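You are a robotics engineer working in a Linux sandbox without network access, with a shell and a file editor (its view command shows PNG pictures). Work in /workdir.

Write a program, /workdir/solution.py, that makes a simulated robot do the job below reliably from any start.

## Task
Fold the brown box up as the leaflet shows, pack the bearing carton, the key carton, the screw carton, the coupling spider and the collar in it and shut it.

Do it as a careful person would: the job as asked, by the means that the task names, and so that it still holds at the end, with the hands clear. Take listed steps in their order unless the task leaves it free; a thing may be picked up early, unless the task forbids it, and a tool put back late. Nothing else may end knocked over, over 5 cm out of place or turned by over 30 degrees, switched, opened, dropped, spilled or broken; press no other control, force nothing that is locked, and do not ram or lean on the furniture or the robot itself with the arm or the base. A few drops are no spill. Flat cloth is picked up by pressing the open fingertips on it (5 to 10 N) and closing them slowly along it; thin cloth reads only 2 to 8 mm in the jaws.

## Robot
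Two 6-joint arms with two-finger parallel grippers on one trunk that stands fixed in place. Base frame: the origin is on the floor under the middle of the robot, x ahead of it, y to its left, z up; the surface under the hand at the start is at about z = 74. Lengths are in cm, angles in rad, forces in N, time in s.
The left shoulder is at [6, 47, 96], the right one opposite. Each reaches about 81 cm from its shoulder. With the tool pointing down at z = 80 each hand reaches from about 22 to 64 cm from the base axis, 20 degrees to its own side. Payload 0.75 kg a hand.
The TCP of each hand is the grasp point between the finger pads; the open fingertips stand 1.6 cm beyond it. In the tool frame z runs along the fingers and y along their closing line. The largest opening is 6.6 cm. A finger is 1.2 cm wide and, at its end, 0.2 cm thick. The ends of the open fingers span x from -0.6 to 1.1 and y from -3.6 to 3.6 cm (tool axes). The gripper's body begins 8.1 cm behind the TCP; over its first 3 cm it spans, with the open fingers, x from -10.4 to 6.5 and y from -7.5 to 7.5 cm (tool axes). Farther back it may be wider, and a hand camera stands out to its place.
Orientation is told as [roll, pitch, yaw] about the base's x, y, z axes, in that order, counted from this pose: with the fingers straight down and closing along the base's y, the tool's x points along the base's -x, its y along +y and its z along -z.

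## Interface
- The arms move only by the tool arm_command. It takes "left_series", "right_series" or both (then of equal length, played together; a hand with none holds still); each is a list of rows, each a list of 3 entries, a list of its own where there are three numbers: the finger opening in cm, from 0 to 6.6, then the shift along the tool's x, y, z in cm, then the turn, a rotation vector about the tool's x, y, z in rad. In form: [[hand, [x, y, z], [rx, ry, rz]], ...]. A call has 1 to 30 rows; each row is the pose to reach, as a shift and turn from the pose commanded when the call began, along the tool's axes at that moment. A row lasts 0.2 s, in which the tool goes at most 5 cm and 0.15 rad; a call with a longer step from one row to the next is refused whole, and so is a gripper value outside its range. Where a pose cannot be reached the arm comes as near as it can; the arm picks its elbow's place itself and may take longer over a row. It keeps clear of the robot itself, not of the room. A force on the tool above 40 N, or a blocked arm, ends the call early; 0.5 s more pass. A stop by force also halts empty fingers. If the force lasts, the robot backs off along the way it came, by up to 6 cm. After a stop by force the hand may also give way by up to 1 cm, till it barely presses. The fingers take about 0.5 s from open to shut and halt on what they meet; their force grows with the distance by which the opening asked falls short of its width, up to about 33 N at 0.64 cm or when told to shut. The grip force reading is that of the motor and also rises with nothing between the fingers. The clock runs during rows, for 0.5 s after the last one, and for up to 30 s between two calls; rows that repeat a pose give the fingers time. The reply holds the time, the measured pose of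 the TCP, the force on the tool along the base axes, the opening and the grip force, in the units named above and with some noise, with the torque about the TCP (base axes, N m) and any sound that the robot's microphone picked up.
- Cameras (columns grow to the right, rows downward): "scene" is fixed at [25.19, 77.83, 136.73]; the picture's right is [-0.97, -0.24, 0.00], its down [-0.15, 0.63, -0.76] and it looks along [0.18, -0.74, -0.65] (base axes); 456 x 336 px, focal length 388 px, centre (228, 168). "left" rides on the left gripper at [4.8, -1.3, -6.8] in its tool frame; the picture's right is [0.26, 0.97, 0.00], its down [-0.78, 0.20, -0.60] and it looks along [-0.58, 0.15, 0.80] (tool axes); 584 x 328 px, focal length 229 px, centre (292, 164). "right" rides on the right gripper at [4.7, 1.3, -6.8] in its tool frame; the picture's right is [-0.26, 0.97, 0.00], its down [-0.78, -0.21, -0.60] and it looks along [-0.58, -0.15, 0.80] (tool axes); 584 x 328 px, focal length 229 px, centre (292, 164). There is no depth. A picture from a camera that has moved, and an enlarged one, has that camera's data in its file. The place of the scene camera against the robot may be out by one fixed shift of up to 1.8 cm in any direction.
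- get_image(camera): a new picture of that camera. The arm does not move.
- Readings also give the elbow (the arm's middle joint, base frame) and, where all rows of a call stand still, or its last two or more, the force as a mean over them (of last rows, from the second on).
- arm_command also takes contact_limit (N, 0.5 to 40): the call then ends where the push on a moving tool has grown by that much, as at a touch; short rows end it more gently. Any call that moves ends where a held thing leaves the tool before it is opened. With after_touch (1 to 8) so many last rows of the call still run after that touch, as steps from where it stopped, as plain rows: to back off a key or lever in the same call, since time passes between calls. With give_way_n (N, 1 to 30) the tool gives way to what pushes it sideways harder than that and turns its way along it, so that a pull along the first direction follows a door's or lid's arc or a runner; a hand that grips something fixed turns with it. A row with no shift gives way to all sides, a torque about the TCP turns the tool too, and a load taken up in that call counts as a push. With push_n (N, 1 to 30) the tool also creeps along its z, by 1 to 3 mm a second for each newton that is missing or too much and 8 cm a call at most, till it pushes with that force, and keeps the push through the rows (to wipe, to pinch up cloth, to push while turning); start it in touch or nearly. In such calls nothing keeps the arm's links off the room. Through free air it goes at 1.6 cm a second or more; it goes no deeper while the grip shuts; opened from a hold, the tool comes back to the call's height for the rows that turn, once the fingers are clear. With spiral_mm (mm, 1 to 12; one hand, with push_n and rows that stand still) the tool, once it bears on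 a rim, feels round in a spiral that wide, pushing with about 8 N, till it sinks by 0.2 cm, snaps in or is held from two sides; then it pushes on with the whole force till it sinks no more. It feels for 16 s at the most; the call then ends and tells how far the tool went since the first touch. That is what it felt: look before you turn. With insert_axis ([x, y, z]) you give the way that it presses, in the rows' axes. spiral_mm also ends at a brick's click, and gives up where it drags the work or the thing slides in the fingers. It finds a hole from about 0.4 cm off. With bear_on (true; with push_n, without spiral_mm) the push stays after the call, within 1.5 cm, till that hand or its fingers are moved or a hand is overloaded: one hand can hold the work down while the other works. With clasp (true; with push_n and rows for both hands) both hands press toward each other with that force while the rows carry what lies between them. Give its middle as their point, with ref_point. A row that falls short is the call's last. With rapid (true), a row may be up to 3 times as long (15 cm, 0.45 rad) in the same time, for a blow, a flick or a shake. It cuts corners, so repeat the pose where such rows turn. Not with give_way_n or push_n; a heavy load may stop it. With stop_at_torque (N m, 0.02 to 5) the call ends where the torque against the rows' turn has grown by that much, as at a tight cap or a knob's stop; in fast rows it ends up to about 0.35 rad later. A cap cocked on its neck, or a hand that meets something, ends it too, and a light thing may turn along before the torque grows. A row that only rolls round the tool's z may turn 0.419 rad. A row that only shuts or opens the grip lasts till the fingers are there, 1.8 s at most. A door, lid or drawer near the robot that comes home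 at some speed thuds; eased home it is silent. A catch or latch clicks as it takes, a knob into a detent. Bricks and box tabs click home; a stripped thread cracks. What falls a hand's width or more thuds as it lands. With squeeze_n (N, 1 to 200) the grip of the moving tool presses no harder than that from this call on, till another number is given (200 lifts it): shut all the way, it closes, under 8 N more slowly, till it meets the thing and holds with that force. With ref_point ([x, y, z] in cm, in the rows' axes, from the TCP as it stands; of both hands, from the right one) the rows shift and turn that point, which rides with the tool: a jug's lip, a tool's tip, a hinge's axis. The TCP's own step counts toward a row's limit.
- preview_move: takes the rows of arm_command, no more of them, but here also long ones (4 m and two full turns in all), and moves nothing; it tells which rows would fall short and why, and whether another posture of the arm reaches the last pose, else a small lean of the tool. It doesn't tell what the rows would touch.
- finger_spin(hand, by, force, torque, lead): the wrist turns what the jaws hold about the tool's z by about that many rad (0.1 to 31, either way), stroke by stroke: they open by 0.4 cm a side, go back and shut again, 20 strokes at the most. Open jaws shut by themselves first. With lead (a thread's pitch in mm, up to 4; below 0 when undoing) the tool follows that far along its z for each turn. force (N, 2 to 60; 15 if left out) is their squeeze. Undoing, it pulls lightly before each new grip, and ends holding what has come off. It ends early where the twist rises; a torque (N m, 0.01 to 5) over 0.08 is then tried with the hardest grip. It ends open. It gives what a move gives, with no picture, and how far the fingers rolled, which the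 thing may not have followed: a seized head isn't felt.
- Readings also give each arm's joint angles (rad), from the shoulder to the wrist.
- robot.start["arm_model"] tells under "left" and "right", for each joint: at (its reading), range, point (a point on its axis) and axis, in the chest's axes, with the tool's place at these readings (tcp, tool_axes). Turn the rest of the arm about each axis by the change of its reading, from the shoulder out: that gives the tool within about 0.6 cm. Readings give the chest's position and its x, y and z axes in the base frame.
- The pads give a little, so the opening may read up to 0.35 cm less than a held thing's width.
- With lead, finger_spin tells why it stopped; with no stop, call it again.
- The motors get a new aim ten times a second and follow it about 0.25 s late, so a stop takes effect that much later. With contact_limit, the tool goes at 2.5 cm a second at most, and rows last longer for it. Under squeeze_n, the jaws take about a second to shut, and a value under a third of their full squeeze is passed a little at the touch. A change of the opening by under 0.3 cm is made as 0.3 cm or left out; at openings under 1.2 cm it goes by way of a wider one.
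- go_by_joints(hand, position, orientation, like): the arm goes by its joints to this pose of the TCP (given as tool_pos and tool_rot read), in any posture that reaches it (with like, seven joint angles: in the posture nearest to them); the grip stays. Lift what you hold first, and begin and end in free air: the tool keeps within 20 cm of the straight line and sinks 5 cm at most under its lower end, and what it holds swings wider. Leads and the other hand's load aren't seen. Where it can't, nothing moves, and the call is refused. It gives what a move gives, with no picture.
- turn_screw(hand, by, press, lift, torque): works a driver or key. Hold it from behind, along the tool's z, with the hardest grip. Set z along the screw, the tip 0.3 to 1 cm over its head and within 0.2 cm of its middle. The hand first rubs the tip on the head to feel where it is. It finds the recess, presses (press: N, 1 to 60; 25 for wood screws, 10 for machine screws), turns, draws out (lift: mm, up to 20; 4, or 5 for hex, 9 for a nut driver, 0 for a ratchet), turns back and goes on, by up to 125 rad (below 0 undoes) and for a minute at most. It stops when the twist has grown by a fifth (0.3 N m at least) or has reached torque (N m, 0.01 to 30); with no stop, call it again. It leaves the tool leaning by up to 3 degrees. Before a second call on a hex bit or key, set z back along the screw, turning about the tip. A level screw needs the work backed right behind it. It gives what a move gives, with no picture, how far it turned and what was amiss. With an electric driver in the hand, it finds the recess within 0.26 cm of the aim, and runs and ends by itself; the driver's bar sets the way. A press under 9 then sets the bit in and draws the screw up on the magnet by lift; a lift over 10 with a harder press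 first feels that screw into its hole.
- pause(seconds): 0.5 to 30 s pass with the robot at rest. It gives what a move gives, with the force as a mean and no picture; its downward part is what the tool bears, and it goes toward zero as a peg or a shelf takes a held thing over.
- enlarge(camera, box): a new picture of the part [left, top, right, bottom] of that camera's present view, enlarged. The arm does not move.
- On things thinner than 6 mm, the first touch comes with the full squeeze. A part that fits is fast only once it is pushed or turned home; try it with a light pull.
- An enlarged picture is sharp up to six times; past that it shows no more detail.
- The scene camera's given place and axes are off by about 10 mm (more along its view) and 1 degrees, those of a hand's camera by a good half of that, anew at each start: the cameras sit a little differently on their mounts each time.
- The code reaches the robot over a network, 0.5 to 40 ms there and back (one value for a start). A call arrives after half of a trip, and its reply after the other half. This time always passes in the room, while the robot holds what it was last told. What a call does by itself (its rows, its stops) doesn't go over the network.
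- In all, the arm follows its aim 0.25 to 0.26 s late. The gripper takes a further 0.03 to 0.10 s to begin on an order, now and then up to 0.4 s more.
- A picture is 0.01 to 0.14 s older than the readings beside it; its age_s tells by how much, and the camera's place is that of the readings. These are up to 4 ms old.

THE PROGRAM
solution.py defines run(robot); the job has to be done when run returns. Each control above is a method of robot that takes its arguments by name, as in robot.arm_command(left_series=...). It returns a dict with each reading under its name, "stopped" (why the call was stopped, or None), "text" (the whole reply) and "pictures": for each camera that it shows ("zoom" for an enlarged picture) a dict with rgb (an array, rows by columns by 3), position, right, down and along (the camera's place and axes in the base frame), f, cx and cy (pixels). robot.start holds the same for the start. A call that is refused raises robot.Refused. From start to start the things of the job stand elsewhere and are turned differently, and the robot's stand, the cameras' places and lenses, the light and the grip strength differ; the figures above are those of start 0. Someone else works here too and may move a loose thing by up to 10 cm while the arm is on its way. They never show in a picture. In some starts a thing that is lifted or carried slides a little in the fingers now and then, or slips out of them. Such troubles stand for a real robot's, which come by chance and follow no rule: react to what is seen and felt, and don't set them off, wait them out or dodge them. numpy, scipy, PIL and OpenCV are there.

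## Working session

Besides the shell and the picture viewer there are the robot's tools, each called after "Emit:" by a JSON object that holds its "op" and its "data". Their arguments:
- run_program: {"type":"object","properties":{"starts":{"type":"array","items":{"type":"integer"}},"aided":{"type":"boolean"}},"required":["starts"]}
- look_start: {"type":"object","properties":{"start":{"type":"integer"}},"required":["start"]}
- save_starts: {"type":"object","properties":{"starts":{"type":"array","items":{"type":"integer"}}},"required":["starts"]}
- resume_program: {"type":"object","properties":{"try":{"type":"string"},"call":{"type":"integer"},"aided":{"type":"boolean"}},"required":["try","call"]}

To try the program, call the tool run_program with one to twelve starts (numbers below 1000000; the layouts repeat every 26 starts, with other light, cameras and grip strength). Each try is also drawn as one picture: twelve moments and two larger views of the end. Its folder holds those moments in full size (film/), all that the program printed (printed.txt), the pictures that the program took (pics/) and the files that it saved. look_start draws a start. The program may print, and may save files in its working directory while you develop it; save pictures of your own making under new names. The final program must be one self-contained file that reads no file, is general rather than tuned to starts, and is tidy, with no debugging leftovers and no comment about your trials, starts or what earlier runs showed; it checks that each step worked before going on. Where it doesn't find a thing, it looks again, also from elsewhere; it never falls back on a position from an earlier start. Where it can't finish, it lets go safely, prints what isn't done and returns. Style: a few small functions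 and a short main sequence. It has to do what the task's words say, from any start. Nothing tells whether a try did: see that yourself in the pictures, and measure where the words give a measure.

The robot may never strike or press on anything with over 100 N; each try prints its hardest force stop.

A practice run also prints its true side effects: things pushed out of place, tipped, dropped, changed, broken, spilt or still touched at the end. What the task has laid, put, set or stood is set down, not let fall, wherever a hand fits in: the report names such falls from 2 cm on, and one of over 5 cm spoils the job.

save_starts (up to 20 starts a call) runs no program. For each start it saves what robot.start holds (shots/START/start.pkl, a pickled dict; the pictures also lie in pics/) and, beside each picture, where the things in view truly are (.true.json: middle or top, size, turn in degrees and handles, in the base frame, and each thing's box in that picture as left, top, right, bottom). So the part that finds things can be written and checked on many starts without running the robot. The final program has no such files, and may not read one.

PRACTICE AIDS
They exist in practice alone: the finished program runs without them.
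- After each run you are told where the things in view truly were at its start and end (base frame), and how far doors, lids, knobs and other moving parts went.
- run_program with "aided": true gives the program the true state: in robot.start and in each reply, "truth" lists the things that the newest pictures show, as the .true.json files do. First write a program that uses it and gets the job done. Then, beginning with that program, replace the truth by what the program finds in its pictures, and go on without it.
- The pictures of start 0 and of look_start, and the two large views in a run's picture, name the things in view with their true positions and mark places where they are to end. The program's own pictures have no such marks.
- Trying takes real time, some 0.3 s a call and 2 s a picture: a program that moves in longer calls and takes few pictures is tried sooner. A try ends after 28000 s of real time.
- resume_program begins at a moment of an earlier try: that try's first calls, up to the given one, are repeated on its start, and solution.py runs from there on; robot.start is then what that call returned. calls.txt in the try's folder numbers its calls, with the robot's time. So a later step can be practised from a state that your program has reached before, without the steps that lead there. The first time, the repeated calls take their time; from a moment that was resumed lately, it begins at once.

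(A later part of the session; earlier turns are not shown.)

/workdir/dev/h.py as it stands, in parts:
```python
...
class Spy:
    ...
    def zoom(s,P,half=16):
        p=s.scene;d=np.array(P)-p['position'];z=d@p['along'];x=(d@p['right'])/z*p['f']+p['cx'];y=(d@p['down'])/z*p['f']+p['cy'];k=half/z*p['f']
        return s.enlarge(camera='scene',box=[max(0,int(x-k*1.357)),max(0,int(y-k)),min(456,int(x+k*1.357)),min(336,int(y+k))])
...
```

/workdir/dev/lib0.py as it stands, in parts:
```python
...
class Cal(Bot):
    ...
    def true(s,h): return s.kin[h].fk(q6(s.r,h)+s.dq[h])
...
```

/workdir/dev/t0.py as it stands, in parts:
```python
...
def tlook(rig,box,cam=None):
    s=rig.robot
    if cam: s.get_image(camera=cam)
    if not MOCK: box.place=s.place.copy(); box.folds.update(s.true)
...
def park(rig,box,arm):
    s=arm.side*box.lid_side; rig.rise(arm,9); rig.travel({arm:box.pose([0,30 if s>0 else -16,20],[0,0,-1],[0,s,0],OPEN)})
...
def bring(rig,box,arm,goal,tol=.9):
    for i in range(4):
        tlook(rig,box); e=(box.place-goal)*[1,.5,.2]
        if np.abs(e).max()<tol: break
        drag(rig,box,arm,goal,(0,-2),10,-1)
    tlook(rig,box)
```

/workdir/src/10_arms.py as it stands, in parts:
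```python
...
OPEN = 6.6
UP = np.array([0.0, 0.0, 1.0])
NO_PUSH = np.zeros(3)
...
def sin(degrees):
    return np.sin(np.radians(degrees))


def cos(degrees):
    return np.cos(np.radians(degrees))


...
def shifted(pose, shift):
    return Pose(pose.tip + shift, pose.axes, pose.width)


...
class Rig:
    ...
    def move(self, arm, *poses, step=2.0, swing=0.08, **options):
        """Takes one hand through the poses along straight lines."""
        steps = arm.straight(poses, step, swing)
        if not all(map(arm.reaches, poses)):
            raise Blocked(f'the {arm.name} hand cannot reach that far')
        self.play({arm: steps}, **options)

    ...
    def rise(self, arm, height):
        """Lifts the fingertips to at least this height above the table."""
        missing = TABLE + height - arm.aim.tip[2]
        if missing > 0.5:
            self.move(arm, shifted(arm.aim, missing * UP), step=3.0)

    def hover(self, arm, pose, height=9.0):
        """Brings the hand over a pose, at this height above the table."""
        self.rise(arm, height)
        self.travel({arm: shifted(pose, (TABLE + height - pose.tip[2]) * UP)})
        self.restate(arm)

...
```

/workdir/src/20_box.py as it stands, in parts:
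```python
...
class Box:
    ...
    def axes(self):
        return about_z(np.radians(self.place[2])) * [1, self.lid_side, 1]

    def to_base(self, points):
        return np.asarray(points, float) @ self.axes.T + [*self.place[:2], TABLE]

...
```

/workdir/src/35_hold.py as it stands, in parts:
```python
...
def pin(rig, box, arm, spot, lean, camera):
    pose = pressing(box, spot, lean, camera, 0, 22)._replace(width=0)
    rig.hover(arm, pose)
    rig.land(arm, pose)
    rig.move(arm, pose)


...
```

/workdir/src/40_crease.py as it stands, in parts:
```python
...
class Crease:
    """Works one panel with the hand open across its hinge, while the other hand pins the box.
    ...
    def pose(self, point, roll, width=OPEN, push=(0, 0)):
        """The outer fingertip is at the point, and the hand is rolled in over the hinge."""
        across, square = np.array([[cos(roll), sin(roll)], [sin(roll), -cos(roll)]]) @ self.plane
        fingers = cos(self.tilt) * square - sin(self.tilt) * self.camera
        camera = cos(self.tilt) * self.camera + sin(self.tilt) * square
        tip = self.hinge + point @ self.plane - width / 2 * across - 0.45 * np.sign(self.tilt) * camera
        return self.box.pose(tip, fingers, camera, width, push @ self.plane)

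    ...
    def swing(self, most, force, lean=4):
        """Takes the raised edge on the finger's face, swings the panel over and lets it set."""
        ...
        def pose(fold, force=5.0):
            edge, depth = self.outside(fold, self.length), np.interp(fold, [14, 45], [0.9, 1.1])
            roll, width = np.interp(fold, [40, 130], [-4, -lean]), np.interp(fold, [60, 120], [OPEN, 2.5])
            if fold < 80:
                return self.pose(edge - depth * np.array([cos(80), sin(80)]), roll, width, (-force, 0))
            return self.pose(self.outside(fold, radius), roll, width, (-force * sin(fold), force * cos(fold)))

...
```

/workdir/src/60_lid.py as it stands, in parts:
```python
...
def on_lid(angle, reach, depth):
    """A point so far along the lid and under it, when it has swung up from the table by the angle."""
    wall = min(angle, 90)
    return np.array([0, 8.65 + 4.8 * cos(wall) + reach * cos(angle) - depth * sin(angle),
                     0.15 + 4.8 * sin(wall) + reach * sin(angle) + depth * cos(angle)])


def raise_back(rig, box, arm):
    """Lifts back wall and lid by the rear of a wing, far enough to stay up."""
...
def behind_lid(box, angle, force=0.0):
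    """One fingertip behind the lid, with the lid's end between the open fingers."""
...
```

```bash
cd /workdir; cat src/35_hold.py src/40_crease.py src/50_walls.py src/60_lid.py
```

```text
# ------------------------------------------------------------------------------------- holding

def bear_on_both(rig, arm, pose_for):
    """Feels for the roll at which both fingertips of the pressing hand touch.

    pose_for(lift) has one fingertip raised by that much; the lift found is returned.
    """
    low, high = pose_for(-0.35), pose_for(0.35)
    raised = np.sign(high.axes[2, 1] - low.axes[2, 1])

    def height():
        pose = arm.pose()
        return pose.tip[2] + raised * OPEN / 2 * pose.axes[2, 1]

    rig.land(arm, low)
    rig.move(arm, low)
    ground = height()
    rig.move(arm, high)
    lift = 0.35
    for _ in range(4):
        gap = height() - ground
        if gap < 0.04:
            break
        lift = max(lift - gap, -0.35)
        rig.move(arm, pose_for(lift))
    return lift


def pressing(box, spot, lean, camera, lift, force):
    """Both open fingertips on the flat card, side by side along u, leaning toward v."""
    pose = box.pose([*spot, CARD], [lift / OPEN, sin(lean), -cos(lean)], [0, camera, 0], OPEN,
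                    -force * UP)
    return pose._replace(tip=pose.tip + 0.45 * np.sign(pose.axes[2, 0]) * pose.axes[:, 0])


def hold(rig, box, arm, spot, lean, camera, force=16.0):
    rig.hover(arm, pressing(box, spot, lean, camera, 0, 0))
    return bear_on_both(rig, arm, lambda lift: pressing(box, spot, lean, camera, lift, force))


def pin(rig, box, arm, spot, lean, camera):
    pose = pressing(box, spot, lean, camera, 0, 22)._replace(width=0)
    rig.hover(arm, pose)
    rig.land(arm, pose)
    rig.move(arm, pose)


def drag(rig, box, arm, goal, spot, lean, camera):
    lift = hold(rig, box, arm, spot, lean, camera, 15)
    a, b = (pressing(at, spot, lean, camera, lift, 12) for at in (box, Box(goal, box.lid_side)))
    push = a.push + 7 * unit(b.tip - a.tip)
    rig.move(arm, a._replace(push=push), b._replace(push=push), b, step=1.0, swing=0.04)
    box.place = np.array(goal, float)
    rig.rise(arm, 9)

# ------------------------------------------------------------------------------------ creasing

class Crease:
    """Works one panel with the hand open across its hinge, while the other hand pins the box.

    Points and forces are (outward from the hinge, up from the table).
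    """

    def __init__(self, rig, box, arm, hinge, outward, length, camera, tilt=12.0):
        self.rig, self.box, self.arm, self.length, self.tilt = rig, box, arm, length, tilt
        self.hinge, self.camera = np.array([*hinge, 0.0]), np.array([*camera, 0.0])
        self.plane = np.array([[*outward, 0.0], UP])

    def outside(self, fold, radius):
        """A point on the panel's outer face."""
        return (radius * np.array([cos(fold), sin(fold)])
                + CARD / 2 * np.array([sin(fold), 1 - cos(fold)]))

    def pose(self, point, roll, width=OPEN, push=(0, 0)):
        """The outer fingertip is at the point, and the hand is rolled in over the hinge."""
        across, square = np.array([[cos(roll), sin(roll)], [sin(roll), -cos(roll)]]) @ self.plane
        fingers = cos(self.tilt) * square - sin(self.tilt) * self.camera
        camera = cos(self.tilt) * self.camera + sin(self.tilt) * square
        tip = self.hinge + point @ self.plane - width / 2 * across - 0.45 * np.sign(self.tilt) * camera
        return self.box.pose(tip, fingers, camera, width, push @ self.plane)

    def outer_tip(self):
        pose = self.arm.pose()
        tips = pose.tip + 0.45 * np.sign(self.tilt) * pose.axes[:, 0] + np.outer([-0.5, 0.5], pose.width * pose.axes[:, 1])
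        return max((self.box.from_base(tips) - self.hinge) @ self.plane.T, key=lambda tip: tip[0])

    def pick_up(self):
        """Lifts the flat panel a little by one fingertip pressed against its edge.

        The other fingertip bears on the card behind the hinge and slides toward it meanwhile,
        so that its friction keeps up the pinch.
        """
        rig, arm, length = self.rig, self.arm, self.length
        width = length + 0.9

        def standing(lift, gap=0.0, push=(-4, -20)):
            return self.pose((length + gap, max(lift, 0)), bearing([width, lift - CARD]), width, push)

        def pinching(fold):
            span = self.outside(fold, length) + [0.1, lift - CARD]
            pose = self.pose(self.outside(fold, length), bearing(span), np.linalg.norm(span), (-6, -20))
            return pose._replace(width=length - min(0.3 * fold, 1.2))

        rig.hover(arm, standing(-0.4, 0.7))
        rig.land(arm, standing(-0.4, 0.7))
        rig.move(arm, standing(-0.4, 0.7, (0, -1)), standing(-0.4, -0.7, (0, -1)), step=0.3)
        print('   edge at', self.outer_tip(), 'trim', round(arm.trim, 2))
        self.hinge += (self.outer_tip()[0] - length) * self.plane[0]
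        rig.move(arm, standing(-0.3))
        ground = self.outer_tip()[1]
        rig.robot.verbose = False
        for lift in np.arange(-0.2, 0.6, 0.08):
            rig.move(arm, standing(lift), wait=0)
            gap = self.outer_tip()[1] - ground
            if gap > 0.03:
                break
        lift -= gap
        print('   lift', round(lift, 2)); rig.robot.verbose = not MOCK
        rig.move(arm, standing(lift))
        rig.move(arm, pinching(0), squeeze_n=24, wait=3)
        rig.move(arm, *map(pinching, (1, 2, 3, 4, *range(6, 43, 3))), wait=8)
        rig.move(arm, self.pose((length + 0.7, 2.0), 10), squeeze_n=200)

    def swing(self, most, force, lean=4):
        """Takes the raised edge on the finger's face, swings the panel over and lets it set."""
        rig, arm, radius = self.rig, self.arm, self.length - 1.1

        def pose(fold, force=5.0):
            edge, depth = self.outside(fold, self.length), np.interp(fold, [14, 45], [0.9, 1.1])
            roll, width = np.interp(fold, [40, 130], [-4, -lean]), np.interp(fold, [60, 120], [OPEN, 2.5])
            if fold < 80:
                return self.pose(edge - depth * np.array([cos(80), sin(80)]), roll, width, (-force, 0))
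            return self.pose(self.outside(fold, radius), roll, width, (-force * sin(fold), force * cos(fold)))

        start = self.pose((self.length + 0.7, 0), -4)
        rig.hover(arm, start)
        rig.land(arm, start)
        rig.move(arm, shifted(start, 0.1 * UP), *map(pose, np.linspace(12, 40, 8)))
        rig.move(arm, *map(pose, np.linspace(45, 90, 8)))
        rig.move(arm, *map(pose, np.linspace(95, most, 8)), pose(most, force))
        rig.robot.pause(seconds=10)
        print('   tip', self.outer_tip(), bearing(self.outer_tip()), rig.robot.news())
        rig.move(arm, *[pose(fold, 0) for fold in np.linspace(most, 80, 6)], self.pose((2, 9), -4), wait=0)


# --------------------------------------------------------------------------------------- walls

def leaning(arm, tip, camera, width, least=0.0):
    """The most upright pose that reaches this point, leaning away from the shoulder."""
    away = unit((tip - arm.shoulder) * [1, 1, 0])
    for lean in np.arange(least, 45, 2.0):
        z = sin(lean) * away - cos(lean) * UP
        y = unit(np.cross(z, camera))
        pose = Pose(tip, np.c_[np.cross(y, z), y, z], width)
        if arm.reaches(pose, 0.1):
            break
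    return pose


def turn_ear(rig, box, arm, where, end):
    """Takes an ear between the fingers and turns it in, far enough to spring back square."""
    s, start = (1 if where == 'far' else -1), box.folds[f'{where} {end} ear']
    along = np.array([0, 1 if end == 'back' else -1, 0])

    def astride(fold, side, width, camera):
        rising, inward = np.array([s * cos(side), 0, sin(side)]), np.array([-s * sin(side), 0, cos(side)])
        ear = cos(fold) * along + sin(fold) * inward
        tip = [8.15 * s, 0, -0.6] + 8.32 * along + 3.5 * rising + 4.2 * ear
        return box.pose(tip, -UP, camera * ear, width)

    def path(camera):
        turning = [astride(fold, 88, 0, camera) for fold in np.linspace(max(start, 0), 154, 16)]
        return [astride(start, box.folds[where + ' side'], 4.5, camera)._replace(axes=turning[0].axes),
                *turning]

    camera = min((1, -1), key=lambda c: max(abs(arm.joints(pose)[5]) for pose in path(c)))
    first, shut, *poses = path(camera)
    rig.hover(arm, first)
    rig.move(arm, first, shut._replace(width=2), shut, step=1.5, squeeze_n=20, wait=3)
    rig.move(arm, *poses, swing=0.1, wait=20)
    rig.move(arm, *[astride(fold, 87, 2.5 * (fold < 125), camera) for fold in range(145, 84, -15)],
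             swing=0.14, wait=0, squeeze_n=200)
    rig.rise(arm, 9)


def at_front(box, v, z, roll, width, finger, push=NO_PUSH):
    """The hand rolled toward the front wall, with its inner (1) or outer (-1) fingertip at v, z."""
    across = np.array([0, cos(roll), sin(roll)])
    return box.pose([0, v, z] - finger * width / 2 * across, [0, sin(roll), -cos(roll)], [-1, 0, 0], width, push)


def raise_front(rig, box, arm):
    """Slides one finger under the lifted edge and swings the front wall up on it."""
    path = [(-20.0, 0.15), (-18.0, 0.15), (-16.5, 1.8)]
    path += [(-8.65 - 7.3 * cos(angle), 7.3 * sin(angle)) for angle in range(25, 106, 10)]
    poses = [at_front(box, v, z, 45, OPEN, -1) for v, z in path]
    rig.hover(arm, poses[0], 12)
    rig.land(arm, shifted(poses[0], -0.05 * UP))
    for i in range(0, 12, 3):
        rig.move(arm, *poses[i:i + 3], step=1.0)
    rig.move(arm, at_front(box, -13, 6.5, 45, OPEN, -1), at_front(box, -22, 6.5, 45, OPEN, -1))


def roll_front(rig, box, arm):
    """Rolls the inner wall over the ears and pinches it to the front wall."""
    def rolling(fold):
        top, radius = min(0.7 * fold, 75), np.interp(fold, [90, 150], [2.0, 3.9])
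        v = -8.65 + 0.66 * sin(top) + radius * sin(fold) - 0.15 * cos(fold)
        z = 4.96 + 0.66 * cos(top) + radius * cos(fold) + 0.15 * sin(fold)
        roll = np.interp(fold, [30, 140], [45, 0])
        push = 6 * np.array([0, max(cos(fold), 0), -sin(fold)])
        return at_front(box, v, z, roll, 3.5 if fold < 80 else (v + 8.7) / cos(roll), 1, push)

    poses = [at_front(box, -8.65 - 7 * cos(angle), 7 * sin(angle), 45, 3.2, 1) for angle in range(38, 89, 10)]
    rig.move(arm, at_front(box, -18, 5, 45, 3.2, 1))
    rig.move(arm, *poses, step=1.0)
    rig.move(arm, *map(rolling, range(0, 151, 15)))
    for roll in (0, 4, 8, 4, 0, -4, -8, -12, -16, 0):
        rig.move(arm, at_front(box, -8.3, 1.5, roll, 0, 1), wait=2)
        print('   ', roll, [rig.robot.true[k] for k in ('front wall', 'wall top', 'inner wall')])
    rig.move(arm, at_front(box, -8.3, 1.9, 0, 3, 0), wait=4)
    rig.rise(arm, 12)
    rig.robot.get_image(camera=arm.name)
    print(rig.robot.true)
    rig.robot.pause(seconds=20)
    print(rig.robot.true)


# ----------------------------------------------------------------------------------------- lid

def on_lid(angle, reach, depth):
    """A point so far along the lid and under it, when it has swung up from the table by the angle."""
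    wall = min(angle, 90)
    return np.array([0, 8.65 + 4.8 * cos(wall) + reach * cos(angle) - depth * sin(angle),
                     0.15 + 4.8 * sin(wall) + reach * sin(angle) + depth * cos(angle)])


def raise_back(rig, box, arm):
    """Lifts back wall and lid by the rear of a wing, far enough to stay up."""
    def holding(angle, width=0):
        return box.pose(on_lid(angle, 6.0, 2.0) - [7.7, 0, 0], [0, sin(angle / 4), -cos(angle / 4)],
                        [0, 1, 0], width, 3 * np.array([0, cos(angle + 45), sin(angle + 45)]) * (angle > 0))

    rig.hover(arm, holding(0, 3))
    rig.move(arm, holding(0, 3), holding(0), squeeze_n=15, wait=4)
    for a in range(20, 61, 20): rig.move(arm, *map(holding, range(a - 15, a + 1, 5)))
    rig.robot.pause(seconds=5)
    rig.move(arm, holding(48), holding(36), holding(36, 3), squeeze_n=200, wait=3)


def behind_lid(box, angle, force=0.0):
    """One fingertip behind the lid, with the lid's end between the open fingers."""
    lean = np.interp(angle, [40, 90], [50, 33])
    slope, depth = max(angle, 86 - lean), np.interp(angle, [10, 50, 100, 150], [6.5, 4.5, 2.0, 3.5])
    tip = on_lid(angle, 16.4, -0.15) - depth * np.array([0, cos(slope), sin(slope)])
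    tip[2] = max(tip[2], 0.5)
    across = np.array([0, cos(lean), -sin(lean)])
    return box.pose(tip - OPEN / 2 * across, [0, -sin(lean), -cos(lean)], [-1, 0, 0], OPEN, -force * UP)
```

```bash
cd /workdir; cat dev/h.py dev/t0.py dev/t2.py dev/mk.py
```

```text
# ================= dev harness =================
import sys, pickle, base64, traceback, time, inspect
np.set_printoptions(precision=2, suppress=True, linewidth=200)
def F(v,n=1): return ' '.join(f'%.{n}f'%a for a in v)
SHORT={'front wall':'fw','wall top':'wt','inner wall':'iw','back wall':'bw','lid':'lid','flap':'flap','far side':'fs','near side':'ns','far front ear':'ffe','near front ear':'nfe','far back ear':'fbe','near back ear':'nbe','far wing':'fwg','near wing':'nwg'}
class Spy:
    def __init__(s,robot):
        s.r=robot; s.start=robot.start; s.n=0; s.true={}; s.place=None; s.side=1; s.things={}; s.shown={}; s.fresh=set(); s.verbose=True; s.rig=None; s.log=[]; s.tilt=0
        s.scene=robot.start.get('pictures',{}).get('scene'); s.note(robot.start)
    def note(s,r):
        th={t['name']:t for t in r.get('truth',[])}; s.things.update(th); s.fresh=set()
        if 'brown box' in th:
            b=th['brown box']; c=np.array(b['centre']); num=0; s.tilt=b['tilt']
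            for n,d in(('back wall',8.65j),('front wall',-8.65j),('left side',-8.15),('right side',8.15)):
                if 'brown box '+n in th: num+=complex(*(np.array(th['brown box '+n]['pivot'])-c)[:2])*np.conj(d)
            y=np.degrees(np.angle(num)) if num else b['yaw']; s.side=1 if abs(y)<90 else -1
            s.place=np.array([c[0],c[1],(y+90)%180-90]); s.fresh.add('floor')
        for k,t in th.items():
            if k.startswith('brown box ') and 'now' in t:
                k=k[10:].replace('lid wing','wing').replace('lid flap','flap').replace('right','far' if s.side>0 else 'near').replace('left','near' if s.side>0 else 'far'); s.true[k]=t['now']; s.fresh.add(k)
    def news(s):
        o=[f'{SHORT[k]}={v:.0f}' for k,v in s.true.items() if abs(v-s.shown.get(k,0))>1.9]
        s.shown.update({k:v for k,v in s.true.items() if abs(v-s.shown.get(k,0))>1.9})
        if s.place is not None and np.abs((s.place-s.shown.get('place',0))*[1,1,.3]).max()>.25: s.shown['place']=s.place; o.append('@'+F(s.place))
        if s.tilt>1: o.append(f'tilt{s.tilt}')
        return ' '.join(o)
    def __getattr__(s,name):
        def call(**k):
            r=getattr(s.r,name)(**k); s.n+=1; s.note(r)
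            if name=='arm_command':
                st=[f for f in inspect.stack(0)[1:] if f.function not in('play','move','travel')][0]; o=[]
                for a in s.rig.arms:
                    a.read(r)
                    if a.name+'_series' in k: o.append(f"{a.name[0]} e[{F(a.pose().tip-a.aim.tip)}] F[{F(a.force,0)}] w{a.width:.2f} g{a.grip:.0f}")
                extra=[l[:150] for l in r['text'].split('\n') if not l.startswith(('clock','left_','right_','chest','left joints','right joints','stops so far'))]
                s.log.append((s.n,st.function,[tuple(a.pose()) for a in s.rig.arms],dict(s.true),s.place,s.side))
                if s.verbose and (st.function not in('hover','rise','bear_on_both','land','park') or extra): print(s.n,st.function,*o,s.news(),*extra)
            return r
        return call
    def zoom(s,P,half=16):
        p=s.scene;d=np.array(P)-p['position'];z=d@p['along'];x=(d@p['right'])/z*p['f']+p['cx'];y=(d@p['down'])/z*p['f']+p['cy'];k=half/z*p['f']
        return s.enlarge(camera='scene',box=[max(0,int(x-k*1.357)),max(0,int(y-k)),min(456,int(x+k*1.357)),min(336,int(y+k))])
def checkpoint(rig,box,tag,**more):
    s=rig.robot; print('CHECKPOINT',tag,s.n)
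    if not MOCK: pickle.dump(dict(n=s.n,arms=[{k:(tuple(v) if k=='aim' else v) for k,v in a.__dict__.items()} for a in rig.arms],box=box.__dict__,more=more,spy={k:s.__dict__[k] for k in('true','place','side','shown','things')},scene={k:v for k,v in s.scene.items() if k!='rgb'}),open(f'cp_{tag}.pkl','wb'))
def run(robot):
    global MOCK
    MOCK=robot.__class__.__name__=='Mock'; out=sys.stdout
    if not MOCK: sys.stdout=open('out.txt','w',buffering=1)
    spy=Spy(robot); box=None; st=RESUME and pickle.loads(base64.b64decode(RESUME))
    if st:
        rig=Rig.__new__(Rig); rig.robot=spy; rig.arms=[Arm.__new__(Arm) for _ in 'lr']; rig.heard=''
        for a,d in zip(rig.arms,st['arms']): a.__dict__.update(d); a.aim=Pose(*a.aim)
        box=Box([0,0,0],1); box.__dict__.update(st['box']); spy.__dict__.update(st['spy']); spy.n=st['n']; spy.scene=st['scene']; spy.more=st['more']
        if MOCK: robot.put(rig.arms)
    else: rig=Rig(spy)
    spy.rig=rig; spy.verbose=not MOCK
    if MOCK: robot.spy=spy
    try: trial(rig,box,spy)
    except Failed as e: print("FAILED",e,[f.name for f in traceback.extract_tb(e.__traceback__)])
    except Exception: print(traceback.format_exc()[-700:])
    finally:
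        sys.stdout=out
        if not MOCK: pickle.dump(spy.log,open('log.pkl','wb'))
DQ17={'left':[2.68,0.68,-1.18,-6.29,0.96,-2.56],'right':[-0.54,1.23,-2.01,-0.66,3.41,1.63]}
def tlook(rig,box,cam=None):
    s=rig.robot
    if cam: s.get_image(camera=cam)
    if not MOCK: box.place=s.place.copy(); box.folds.update(s.true)
def start17(rig):
    for a in rig.arms: a.offsets=np.radians(DQ17[a.name])*[-a.side,1,1,-a.side,1,-a.side]; a.take_stock(); rig.restate(a)
    return Box([34.8,2,2.45],1)
def park(rig,box,arm):
    s=arm.side*box.lid_side; rig.rise(arm,9); rig.travel({arm:box.pose([0,30 if s>0 else -16,20],[0,0,-1],[0,s,0],OPEN)})
def pick(rig,box,arm,hinge,out,L,cam):
    c=Crease(rig,box,arm,hinge,out,L,cam,10)
    rig.hover(arm,c.pose((L,0),0)); tlook(rig,box,arm.name)
    c.pick_up(); rig.rise(arm,9); tlook(rig,box)
def trial(rig,box,spy):
    todo=STAGES[STAGES.index(spy.more['stage'])+1:] if box else STAGES
    box=box or start17(rig)
    for st in todo: globals()['s_'+st](rig,box,*rig.arms); checkpoint(rig,box,st,stage=st)
def bring(rig,box,arm,goal,tol=.9):
    for i in range(4):
        tlook(rig,box); e=(box.place-goal)*[1,.5,.2]
        if np.abs(e).max()<tol: break
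        drag(rig,box,arm,goal,(0,-2),10,-1)
    tlook(rig,box)
def side(rig,box,back,front,s):
    pick(rig,box,front,(8.15*s,-1),(s,0),4.85,(0,-1)); park(rig,box,front)
    pin(rig,box,back,(-s,3),-36,-1); tlook(rig,box)
    Crease(rig,box,front,(8.15*s,-2),(s,0),4.85,(0,1),-25).swing(141,14)
    park(rig,box,front); park(rig,box,back)
def s_far(rig,box,back,front):
    park(rig,box,back)
    bring(rig,box,front,[34,-8,0]); side(rig,box,back,front,1)
    bring(rig,box,front,[39,-8,0]); tlook(rig,box)
def s_sides(rig,box,back,front):
    side(rig,box,back,front,-1)
    bring(rig,box,front,[34,-5,0]); tlook(rig,box)
    pick(rig,box,front,(0,-14.12),(0,-1),4.38,(-1,0))
    park(rig,box,front)
def s_ears(rig,box,back,front):
    tlook(rig,box,'left')
    hold(rig,box,front,(0,-11.5),25,1); tlook(rig,box)
    for where in('far','near'): turn_ear(rig,box,back,where,'back'); tlook(rig,box)
    park(rig,box,front); park(rig,box,back); tlook(rig,box,'right')
    hold(rig,box,back,(0,15),-10,-1); tlook(rig,box)
    for where in('far','near'): turn_ear(rig,box,front,where,'front'); tlook(rig,box)
    park(rig,box,front); park(rig,box,back); tlook(rig,box,'left'); tlook(rig,box,'right')
def s_raised(rig,box,back,front):
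    pin(rig,box,back,(0,7),-22,-1); tlook(rig,box)
    raise_front(rig,box,front)
def s_front(rig,box,back,front):
    roll_front(rig,box,front)
STAGES=['far','sides','ears',"raised","front"]
def s_again(rig,box,back,front):
    for s in (1,-1):
        if s<0: bring(rig,box,front,[39,-8,0]); park(rig,box,front)
        tlook(rig,box,'right')
        pin(rig,box,back,(-s,3),-36,-1); tlook(rig,box)
        c=Crease(rig,box,front,(8.15*s,-2),(s,0),4.85,(0,1),-25); rig.hover(front,c.pose((5.5,0),-4)); tlook(rig,box,'right'); c.swing(150,24)
        park(rig,box,front); park(rig,box,back)
    bring(rig,box,front,[34,-5,0]); park(rig,box,front)
STAGES=['far','sides','again','ears',"raised","front"]
def s_seat(rig,box,back,front):
    spy=rig.robot
    p=lambda z,f: box.pose([0,-8.15,z],-UP,[0,-1,0],5,-f*UP)
    rig.hover(front,p(5.2,0)); rig.move(front,p(6,0)); 
    for f in (0,8,16,24): rig.move(front,p(5.1,f),step=.4); print([l for l in rig.heard.split('\n') if 'oint' not in l and not l.startswith(('left_','right_','chest'))])
    rig.rise(front,12); spy.get_image(camera='right'); print(spy.true)
    park(rig,box,front); park(rig,box,back)
def s_picked(rig,box,back,front):
    bring(rig,box,front,[38.5,-10,0]); park(rig,box,front)
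    pick(rig,box,back,(7.7,25),(1,0),4.1,(0,1))
    pick(rig,box,back,(0,29.75),(0,1),3.97,(1,0))
    park(rig,box,back); bring(rig,box,front,[38.5,-10,0]); park(rig,box,front)
    pick(rig,box,back,(-7.7,22),(-1,0),4.1,(0,1))
    park(rig,box,back)
def s_wings(rig,box,back,front):
    tlook(rig,box,'left')
    pin(rig,box,front,(0,18.5),36,1); tlook(rig,box)
    for hinge,out,L,cam,tilt,lean in(((7.7,24),(1,0),4.1,(0,-1),-22,4),((-7.7,25),(-1,0),4.1,(0,-1),-18,4),((0,29.75),(0,1),3.97,(1,0),5,20)):
        c=Crease(rig,box,back,hinge,out,L,cam,tilt); c.swing(162,8,lean); tlook(rig,box,'left'); print(rig.robot.true)
    park(rig,box,back); park(rig,box,front)

STAGES+=['seat']
def s_seat(rig,box,back,front):
    spy=rig.robot
    p=lambda z,f: box.pose([0,-8.15,z],-UP,[0,-1,0],5,-f*UP)
    rig.hover(front,p(5.2,0)); rig.move(front,p(6,0)); 
    for f in (0,4,8,12,16,24): rig.move(front,p(5.1,f),step=.4); print('   ',f, [rig.robot.true[k] for k in ('front wall', 'wall top', 'inner wall')],front.pose().tip[2]-74)
    rig.rise(front,12); spy.get_image(camera='right'); print(spy.true)
    park(rig,box,front); park(rig,box,back)
STAGES+=['placed','wings']
def s_placed(rig,box,back,front):
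    bring(rig,box,front,[38.5,-10,0]); park(rig,box,front)
    tlook(rig,box,'left')
    pin(rig,box,front,(0,18.5),36,1); tlook(rig,box)
def s_wings(rig,box,back,front):
    for hinge,out,L,cam,tilt,lean in(((7.7,23),(1,0),4.1,(0,-1),-22,4),((-7.7,24),(-1,0),4.1,(0,-1),-18,4),((0,29.75),(0,1),3.97,(1,0),5,20)):
        c=Crease(rig,box,back,hinge,out,L,cam,tilt)
        rig.move(front,front.aim._replace(push=box.axes@[5*out[0],5*out[1],-22]))
        c.catch(); rig.rise(back,9); tlook(rig,box,'left'); print({k:rig.robot.true[k] for k in('far wing','near wing','flap')})
def s_wings(rig,box,back,front):
    park(rig,box,front)
    pick(rig,box,back,(7.7,23),(1,0),4.1,(0,1))
    pick(rig,box,back,(0,29.75),(0,1),3.97,(1,0))
    pick(rig,box,back,(-7.7,22),(-1,0),4.1,(0,1))
    park(rig,box,back)
STAGES[-1:]=['picked','wings','lid']
def s_picked(rig,box,back,front):
    park(rig,box,front); bring(rig,box,front,[39,-10,0],.6); park(rig,box,front)
    pick(rig,box,back,(-7.7,22),(-1,0),4.1,(0,1))
    pick(rig,box,back,(0,29.75),(0,1),3.97,(1,0))
    pick(rig,box,back,(7.7,23),(1,0),4.1,(0,1))
    park(rig,box,back); bring(rig,box,front,[39,-10,0],.6); park(rig,box,front)
def s_wings(rig,box,back,front):
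    tlook(rig,box,'left')
    pin(rig,box,front,(0,18.5),36,1); tlook(rig,box)
    for hinge,out,L,cam,tilt,lean,most in(((7.7,24),(1,0),4.1,(0,-1),-22,4,150),((-7.7,25),(-1,0),4.1,(0,-1),-18,4,150),((0,29.75),(0,1),3.97,(1,0),5,20,164)):
        c=Crease(rig,box,back,hinge,out,L,cam,tilt); c.swing(most,8,lean); tlook(rig,box,'left'); print(rig.robot.true)
    park(rig,box,back); park(rig,box,front)
def s_lid(rig,box,back,front):
    raise Failed('x')
def s_picked(rig,box,back,front):
    park(rig,box,front); tlook(rig,box,'left')
    pick(rig,box,back,(7.7,23),(1,0),4.1,(0,1)); park(rig,box,back)
    bring(rig,box,front,[39,-10,0],.6); park(rig,box,front)
    pick(rig,box,back,(-7.7,22),(-1,0),4.1,(0,1))
    pick(rig,box,back,(0,29.75),(0,1),3.97,(1,0))
    park(rig,box,back); bring(rig,box,front,[37.8,-10,0],.6); park(rig,box,front)
STAGES[-1:]=['ready','lid']
def s_ready(rig,box,back,front):
    bring(rig,box,front,[36,-4,0],.6); park(rig,box,front)
    pin(rig,box,front,(0,0),30,1); tlook(rig,box)
def s_lid(rig,box,back,front):
    spy=rig.robot
    p=shifted(behind_lid(box,0),box.axes@[0,1,0])
    rig.hover(back,p); tlook(rig,box,'scene'); print(spy.fresh)
    rig.land(back,p); rig.move(back,p,shifted(p,box.axes@[0,-1.4,0]),step=.3)
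    for a in range(0,111,10): rig.move(back,behind_lid(box,a),step=1)
    spy.zoom(box.to_base([0,0,8]),20)
    rig.move(front,shifted(front.aim,box.axes@[0,-6.5,6]),shifted(front.aim,box.axes@[0,-24,8]))
    for a in range(115,181,5): rig.move(back,behind_lid(box,a),step=1)
    rig.move(back,behind_lid(box,180,10)); spy.pause(seconds=12);  spy.zoom(box.to_base([0,0,4]),16); print(spy.true)
    rig.rise(back,12); park(rig,box,back); spy.zoom(box.to_base([0,0,4]),16); print(spy.true)
def s_lid(rig,box,back,front):
    spy=rig.robot
    tlook(rig,box,'scene'); print(spy.fresh)
    lift_lid(rig,box,back)
    p=shifted(behind_lid(box,22),box.axes@[0,3,0])
    rig.hover(back,p,14); rig.move(back,p)
    for a in range(30,111,10): rig.move(back,behind_lid(box,a),step=1)
    spy.zoom(box.to_base([0,0,8]),20); tlook(rig,box,'scene'); print(spy.fresh)
    rig.move(front,shifted(front.aim,UP),shifted(front.aim,box.axes@[0,-5.5,7]),shifted(front.aim,box.axes@[0,-24,9]))
    for a in range(115,181,5): rig.move(back,behind_lid(box,a),step=1)
    rig.move(back,behind_lid(box,180,10)); spy.pause(seconds=12);  spy.zoom(box.to_base([0,0,4]),16); print(spy.true)
    rig.rise(back,12); park(rig,box,back); spy.zoom(box.to_base([0,0,4]),16); print(spy.true)
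STAGES[-1:]=['up','lid']
def s_up(rig,box,back,front):
    spy=rig.robot
    tlook(rig,box,'scene')
    p=shifted(behind_lid(box,0),box.axes@[0,1.5,0])
    rig.hover(back,p,12); rig.land(back,shifted(p,-.05*UP)); rig.move(back,p,shifted(p,box.axes@[0,-2,0]),step=.4)
    for a in [3,6,*range(10,111,10)]:
        rig.move(back,behind_lid(box,a),step=1)
        if a in(20,50,80): tlook(rig,box,'scene'); print(spy.true['back wall'],spy.true['lid'],spy.fresh&{'lid','back wall'})
    spy.zoom(box.to_base([0,0,8]),20); tlook(rig,box,'scene'); print(spy.fresh)
    rig.move(front,shifted(front.aim,UP),shifted(front.aim,box.axes@[0,-5.5,7]),shifted(front.aim,box.axes@[0,-24,9]))
def s_lid(rig,box,back,front):
    spy=rig.robot
    for a in range(115,181,5): rig.move(back,behind_lid(box,a),step=1)
    rig.move(back,behind_lid(box,180,6)); spy.pause(seconds=12);  spy.zoom(box.to_base([0,0,4]),16); print(spy.true)
    rig.rise(back,12); park(rig,box,back); spy.zoom(box.to_base([0,0,4]),16); print(spy.true)
def s_up(rig,box,back,front):
    spy=rig.robot
    tlook(rig,box,'scene')
    raise_back(rig,box,back)
    p=behind_lid(box,22); q=shifted(p,-10*p.axes[:,2])
    rig.hover(back,q,19); tlook(rig,box,'scene'); rig.move(back,q,p)
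    for a in [*range(30,111,10)]:
        rig.move(back,behind_lid(box,a),step=1)
        if a in(30,50,80): tlook(rig,box,'scene'); print(spy.true['back wall'],spy.true['lid'],spy.fresh&{'lid','back wall'})
    spy.zoom(box.to_base([0,0,8]),20); tlook(rig,box,'scene'); print(spy.fresh)
    rig.move(front,shifted(front.aim,UP),shifted(front.aim,box.axes@[0,-5.5,7]),shifted(front.aim,box.axes@[0,-24,9]))
STAGES[-1:]=['up2','lid']
def s_up2(rig,box,back,front):
    spy=rig.robot
    park(rig,box,back)
    pin(rig,box,front,(0,0),30,1); tlook(rig,box)
    p=behind_lid(box,8); q=shifted(p,box.axes@[0,8,0])
    rig.hover(back,q,16); tlook(rig,box,'scene'); rig.move(back,q,p)
    for a in [14,*range(20,111,10)]:
        rig.move(back,behind_lid(box,a),step=1)
        if a in(30,50,80): tlook(rig,box,'scene'); print(spy.true['back wall'],spy.true['lid'],spy.fresh&{'lid','back wall'})
    spy.zoom(box.to_base([0,0,8]),20); tlook(rig,box,'scene'); print(spy.fresh)
    rig.move(front,shifted(front.aim,UP),shifted(front.aim,box.axes@[0,-5.5,7]),shifted(front.aim,box.axes@[0,-24,9]))
def s_up2(rig,box,back,front):
    spy=rig.robot
    park(rig,box,back); tlook(rig,box)
    g=box.pose([-8.15,-3.5,3.2],[0,sin(38),-cos(38)],[0,1,0],3)
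    rig.hover(front,g); rig.move(front,g,g._replace(width=0),wait=4); rig.move(front,g._replace(width=0,push=-6*UP))
    p=behind_lid(box,8); q=shifted(p,box.axes@[0,8,0])
    rig.hover(back,q,16); tlook(rig,box,'scene'); rig.move(back,q,p)
    for a in [14,*range(20,131,10)]:
        rig.move(back,behind_lid(box,a),step=1)
        if a in(80,): tlook(rig,box,'scene'); print(spy.true['back wall'],spy.true['lid'],spy.fresh&{'lid','back wall'})
    spy.zoom(box.to_base([0,0,8]),20); tlook(rig,box,'scene'); print(spy.fresh)
def s_lid(rig,box,back,front):
    spy=rig.robot
    rig.move(back,behind_lid(box,137),step=1)
    g=front.aim._replace(width=3); rig.move(front,shifted(g,0),wait=3); rig.move(front,shifted(g,-4*g.axes[:,2]),shifted(g,box.axes@[0,-18,6]))
    for a in range(140,181,5): rig.move(back,behind_lid(box,a),step=1)
    rig.move(back,behind_lid(box,180,6)); spy.pause(seconds=12);  spy.zoom(box.to_base([0,0,4]),16); print(spy.true)
    rig.rise(back,12); park(rig,box,back); spy.zoom(box.to_base([0,0,4]),16); print(spy.true)
"""mk.py experiment [run-prefix checkpoint]"""
import sys,glob,base64,pickle
src=''.join(open(f).read() for f in sorted(glob.glob('/workdir/src/*.py')))
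if len(sys.argv)>1:
    res=None
    if len(sys.argv)>3:
        f=sorted(glob.glob(f'/workdir/runs/{sys.argv[2]}*/cp_{sys.argv[3]}.pkl'))[-1]; res=base64.b64encode(open(f,'rb').read()); print('resume',f.split('/')[-2],'call',pickle.load(open(f,'rb'))['n'])
    src+=open('/workdir/dev/h.py').read()+f'RESUME={res!r}\n'+open('/workdir/dev/t0.py').read()+open(f'/workdir/dev/{sys.argv[1]}.py').read()
open('/workdir/solution.py','w').write(src.rstrip('\n')+'\n')
```

```bash
cd /workdir
cat >> src/60_lid.py <<'E'


def spanning(box, front, rear, push=NO_PUSH):
    """The two fingertips at these points, one behind the other along v."""
    across = rear - front
    return box.pose((front + rear) / 2, [0, across[2], -across[1]], [-1, 0, 0], np.linalg.norm(across), push)


def backing(box, angle, gap=0.0):
    """One fingertip on the lid near its hinge and the other behind the back wall."""
    front, v = on_lid(angle, 5.5, -0.15), 8.8 + gap
    return spanning(box, front, np.array([0, v, front[2] - np.sqrt(OPEN ** 2 - (v - front[1]) ** 2)]))


def tucking(box, angle, fold, push=NO_PUSH):
    """One fingertip on the lid near its end and the other on the flap, folded so far."""
    on_flap = on_lid(angle, 16.3 + 2.7 * cos(fold) + 0.15 * sin(fold), 2.7 * sin(fold) - 0.15 * cos(fold))
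    return spanning(box, on_flap, on_lid(angle, 13.5, -0.15), push)
E
cat > dev/t4.py <<'E'
STAGES=['picked','wings','ready','up','up2','backed','lid']
def s_wings(rig,box,back,front):
    tlook(rig,box,'left')
    pin(rig,box,front,(0,18.5),36,1); tlook(rig,box)
    for hinge,out,L,cam,tilt,lean,most,f in(((7.7,24),(1,0),4.1,(0,-1),-22,4,150,8),((-7.7,25),(-1,0),4.1,(0,-1),-18,4,150,8),((0,29.75),(0,1),3.97,(1,0),5,20,108,6)):
        c=Crease(rig,box,back,hinge,out,L,cam,tilt); c.swing(most,f,lean); tlook(rig,box,'left'); print(rig.robot.true)
    park(rig,box,back); park(rig,box,front)
def s_ready(rig,box,back,front):
    bring(rig,box,front,[36,-8,0],.6); park(rig,box,front); tlook(rig,box)
    g=box.pose([-8.15,-3.5,3.2],[0,sin(38),-cos(38)],[0,1,0],3)
    rig.hover(front,g); rig.move(front,g,g._replace(width=0),wait=4); rig.move(front,g._replace(width=0,push=-6*UP))
def s_up(rig,box,back,front):
    tlook(rig,box,'scene')
    raise_back(rig,box,back); park(rig,box,back)
def s_up2(rig,box,back,front):
    spy=rig.robot
    p=behind_lid(box,8); q=shifted(p,box.axes@[0,8,0])
    rig.hover(back,q,16); tlook(rig,box,'scene'); rig.move(back,q,p)
    for a in [14,*range(20,131,10)]: rig.move(back,behind_lid(box,a),step=1)
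    rig.move(back,behind_lid(box,137),step=1)
def s_backed(rig,box,back,front):
    spy=rig.robot
    g=front.aim._replace(width=3); rig.move(front,shifted(g,0),wait=3); rig.move(front,shifted(g,-4*g.axes[:,2]),shifted(g,box.axes@[0,-18,6]))
    tlook(rig,box,'right')
    for r in(12,8,4,0): rig.move(back,spanning(box,on_lid(145,r+6.5,-.8),on_lid(145,r,-.15)),step=1)
    rig.move(back,backing(box,146,.7),step=1)
    rig.move(back,backing(box,150),step=1)
    spy.zoom(box.to_base([0,0,8]),20)
def s_lid(rig,box,back,front):
    spy=rig.robot
    rig.hover(front,tucking(box,158,50),18); tlook(rig,box,'right'); print(spy.fresh)
    for a,f in((158,50),(158,65),(158,80),(158,95),(160,110),(164,108),(167,106),(170,104)):
        rig.move(front,tucking(box,a,f,np.array([0,6,0])*(f>70)),step=.6)
    spy.zoom(box.to_base([0,-4,5]),12); tlook(rig,box,'right')
    rig.move(front,tucking(box,171,50),step=.6); rig.rise(back,12)
    for a in(174,177,180): rig.move(front,tucking(box,a,50)._replace(push=-8*UP) if a<175 else spanning(box,on_lid(a,15.7,-.15),on_lid(a,13.5,-.15),-10*UP),step=.6)
    spy.pause(seconds=5); print(spy.true)
    rig.rise(front,14); 
    for i in range(4): spy.pause(seconds=15); tlook(rig,box,'right'); print({k:spy.true[k] for k in spy.fresh if k!='floor'})
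    park(rig,box,back); park(rig,box,front); spy.zoom(box.to_base([0,0,4]),16); print(spy.true)
E
python dev/mk.py t4 060 picked; python dev/mock.py 17 | grep "^call\|FAIL\|Error"
```

```text
resume 060_start17 call 437
call 551 ['s_lid', 'trial'] platform 11.9 hands 1.8 q5 0.64 body z 13.1 q2 0.54
```

Emit:
{"op": "resume_program", "data": {"try": "060_start17", "call": 437, "aided": true}}

```text
start 17: the program ran to its end; ended at 1204 s after 128 calls; force stops 0; side effects: none; picture: runs/067_start17/film.png
truly, at the start (base frame, cm): brown box middle [34.8, 2.0, 74.1], turned 2.0 degrees; bearing carton middle [59.6, 17.3, 74.9], turned -93.0 degrees; brown box inside top [34.8, 2.2, 74.3], turned 2.0 degrees; key carton middle [54.4, 9.2, 74.9], turned -106.0 degrees; screw carton middle [57.0, -0.6, 75.0], turned 59.0 degrees; coupling spider middle [59.1, -12.1, 74.8], turned 162.0 degrees; collar middle [57.5, -25.2, 74.8], turned -1.0 degrees; brown box inner wall middle [35.5, -14.5, 74.1], turned to 0.0 degrees (shut 90.0, open 0.0); brown box wall top middle [35.4, -11.8, 74.1], turned to -0.0 degrees (shut 90.0, open 0.0); brown box front wall middle [35.2, -9.0, 74.1], turned to -0.0 degrees (shut 90.0, open 0.0); brown box left front ear middle [24.7, -9.7, 74.1], turned to -0.0 degrees (shut 90.0, open 0.0); brown box lid middle [33.8, 23.6, 74.1], turned to 0.0 degrees (shut 90.0, open 0.0); brown box back wall middle [34.3, 13.1, 74.1], turned to -0.0 degrees (shut 90.0, open 0.0); brown box right front ear middle [45.8, -8.7, 74.1], turned to -0.0 degrees (shut 90.0, open 0.0); brown box right lid wing middle [43.4, 24.4, 74.1], turned to 0.0 degrees (shut 90.0, open 0.0); brown box right back ear middle [44.8,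 13.5, 74.1], turned to 0.0 degrees (shut 90.0, open 0.0)
truly, at the end (base frame, cm): brown box middle [34.9, -11.1, 74.1], turned -1.0 degrees; bearing carton middle [59.6, 17.3, 74.9], turned -93.0 degrees; brown box inside top [34.9, -10.9, 74.3], turned -1.0 degrees; key carton middle [54.5, 9.2, 74.9], turned -106.0 degrees; screw carton middle [57.0, -0.6, 75.0], turned 59.0 degrees; coupling spider middle [59.1, -12.1, 74.8], turned 162.0 degrees; collar middle [57.5, -25.2, 74.8], turned -1.0 degrees; brown box wall top middle [34.8, -19.4, 79.0], turned to 89.4 degrees (shut 90.0, open 0.0); brown box front wall middle [34.8, -19.8, 76.6], turned to 89.4 degrees (shut 90.0, open 0.0); brown box inner wall middle [34.8, -19.1, 76.6], turned to 89.7 degrees (shut 90.0, open 0.0); brown box lid flap middle [35.0, -4.8, 95.2], turned to 18.7 degrees (shut 90.0, open 0.0); brown box left front ear middle [29.6, -19.4, 76.6], turned to 89.6 degrees (shut 90.0, open 0.0); brown box lid middle [35.0, -1.6, 85.7], turned to 54.9 degrees (shut 90.0, open 0.0); brown box right side middle [43.1, -11.2, 76.6], turned to 89.5 degrees (shut 90.0, open 0.0); yellow hex key middle [30.5, 41.5, 80.0], turned -90.0 degrees; brown box right lid wing middle [42.7, -3.5, 85.5], turned to 90.0 degrees (shut 90.0, open 0.0)
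truly, parts that move: brown box inner wall turns from 90 (shut) to 0 (open) degrees: 0 at the start, 0 to 89.7 on the way, 89.7 at the end; brown box wall top turns from 90 (shut) to 0 (open) degrees: -0 at the start, -0 to 90.3 on the way, 89.4 at the end; brown box front wall turns from 90 (shut) to 0 (open) degrees: -0 at the start, -0 to 90.5 on the way, 89.4 at the end; brown box left front ear turns from 90 (shut) to 0 (open) degrees: -0 at the start, -0 to 90 on the way, 89.6 at the end; brown box lid turns from 90 (shut) to 0 (open) degrees: 0 at the start, -3.3 to 91.7 on the way, 54.9 at the end; brown box back wall turns from 90 (shut) to 0 (open) degrees: -0 at the start, -0.2 to 90.5 on the way, 50.6 at the end; brown box right front ear turns from 90 (shut) to 0 (open) degrees: -0 at the start, -0 to -0 on the way, -0 at the end; brown box right lid wing turns from 90 (shut) to 0 (open) degrees: 0 at the start, 0 to 152.3 on the way, 90 at the end
```

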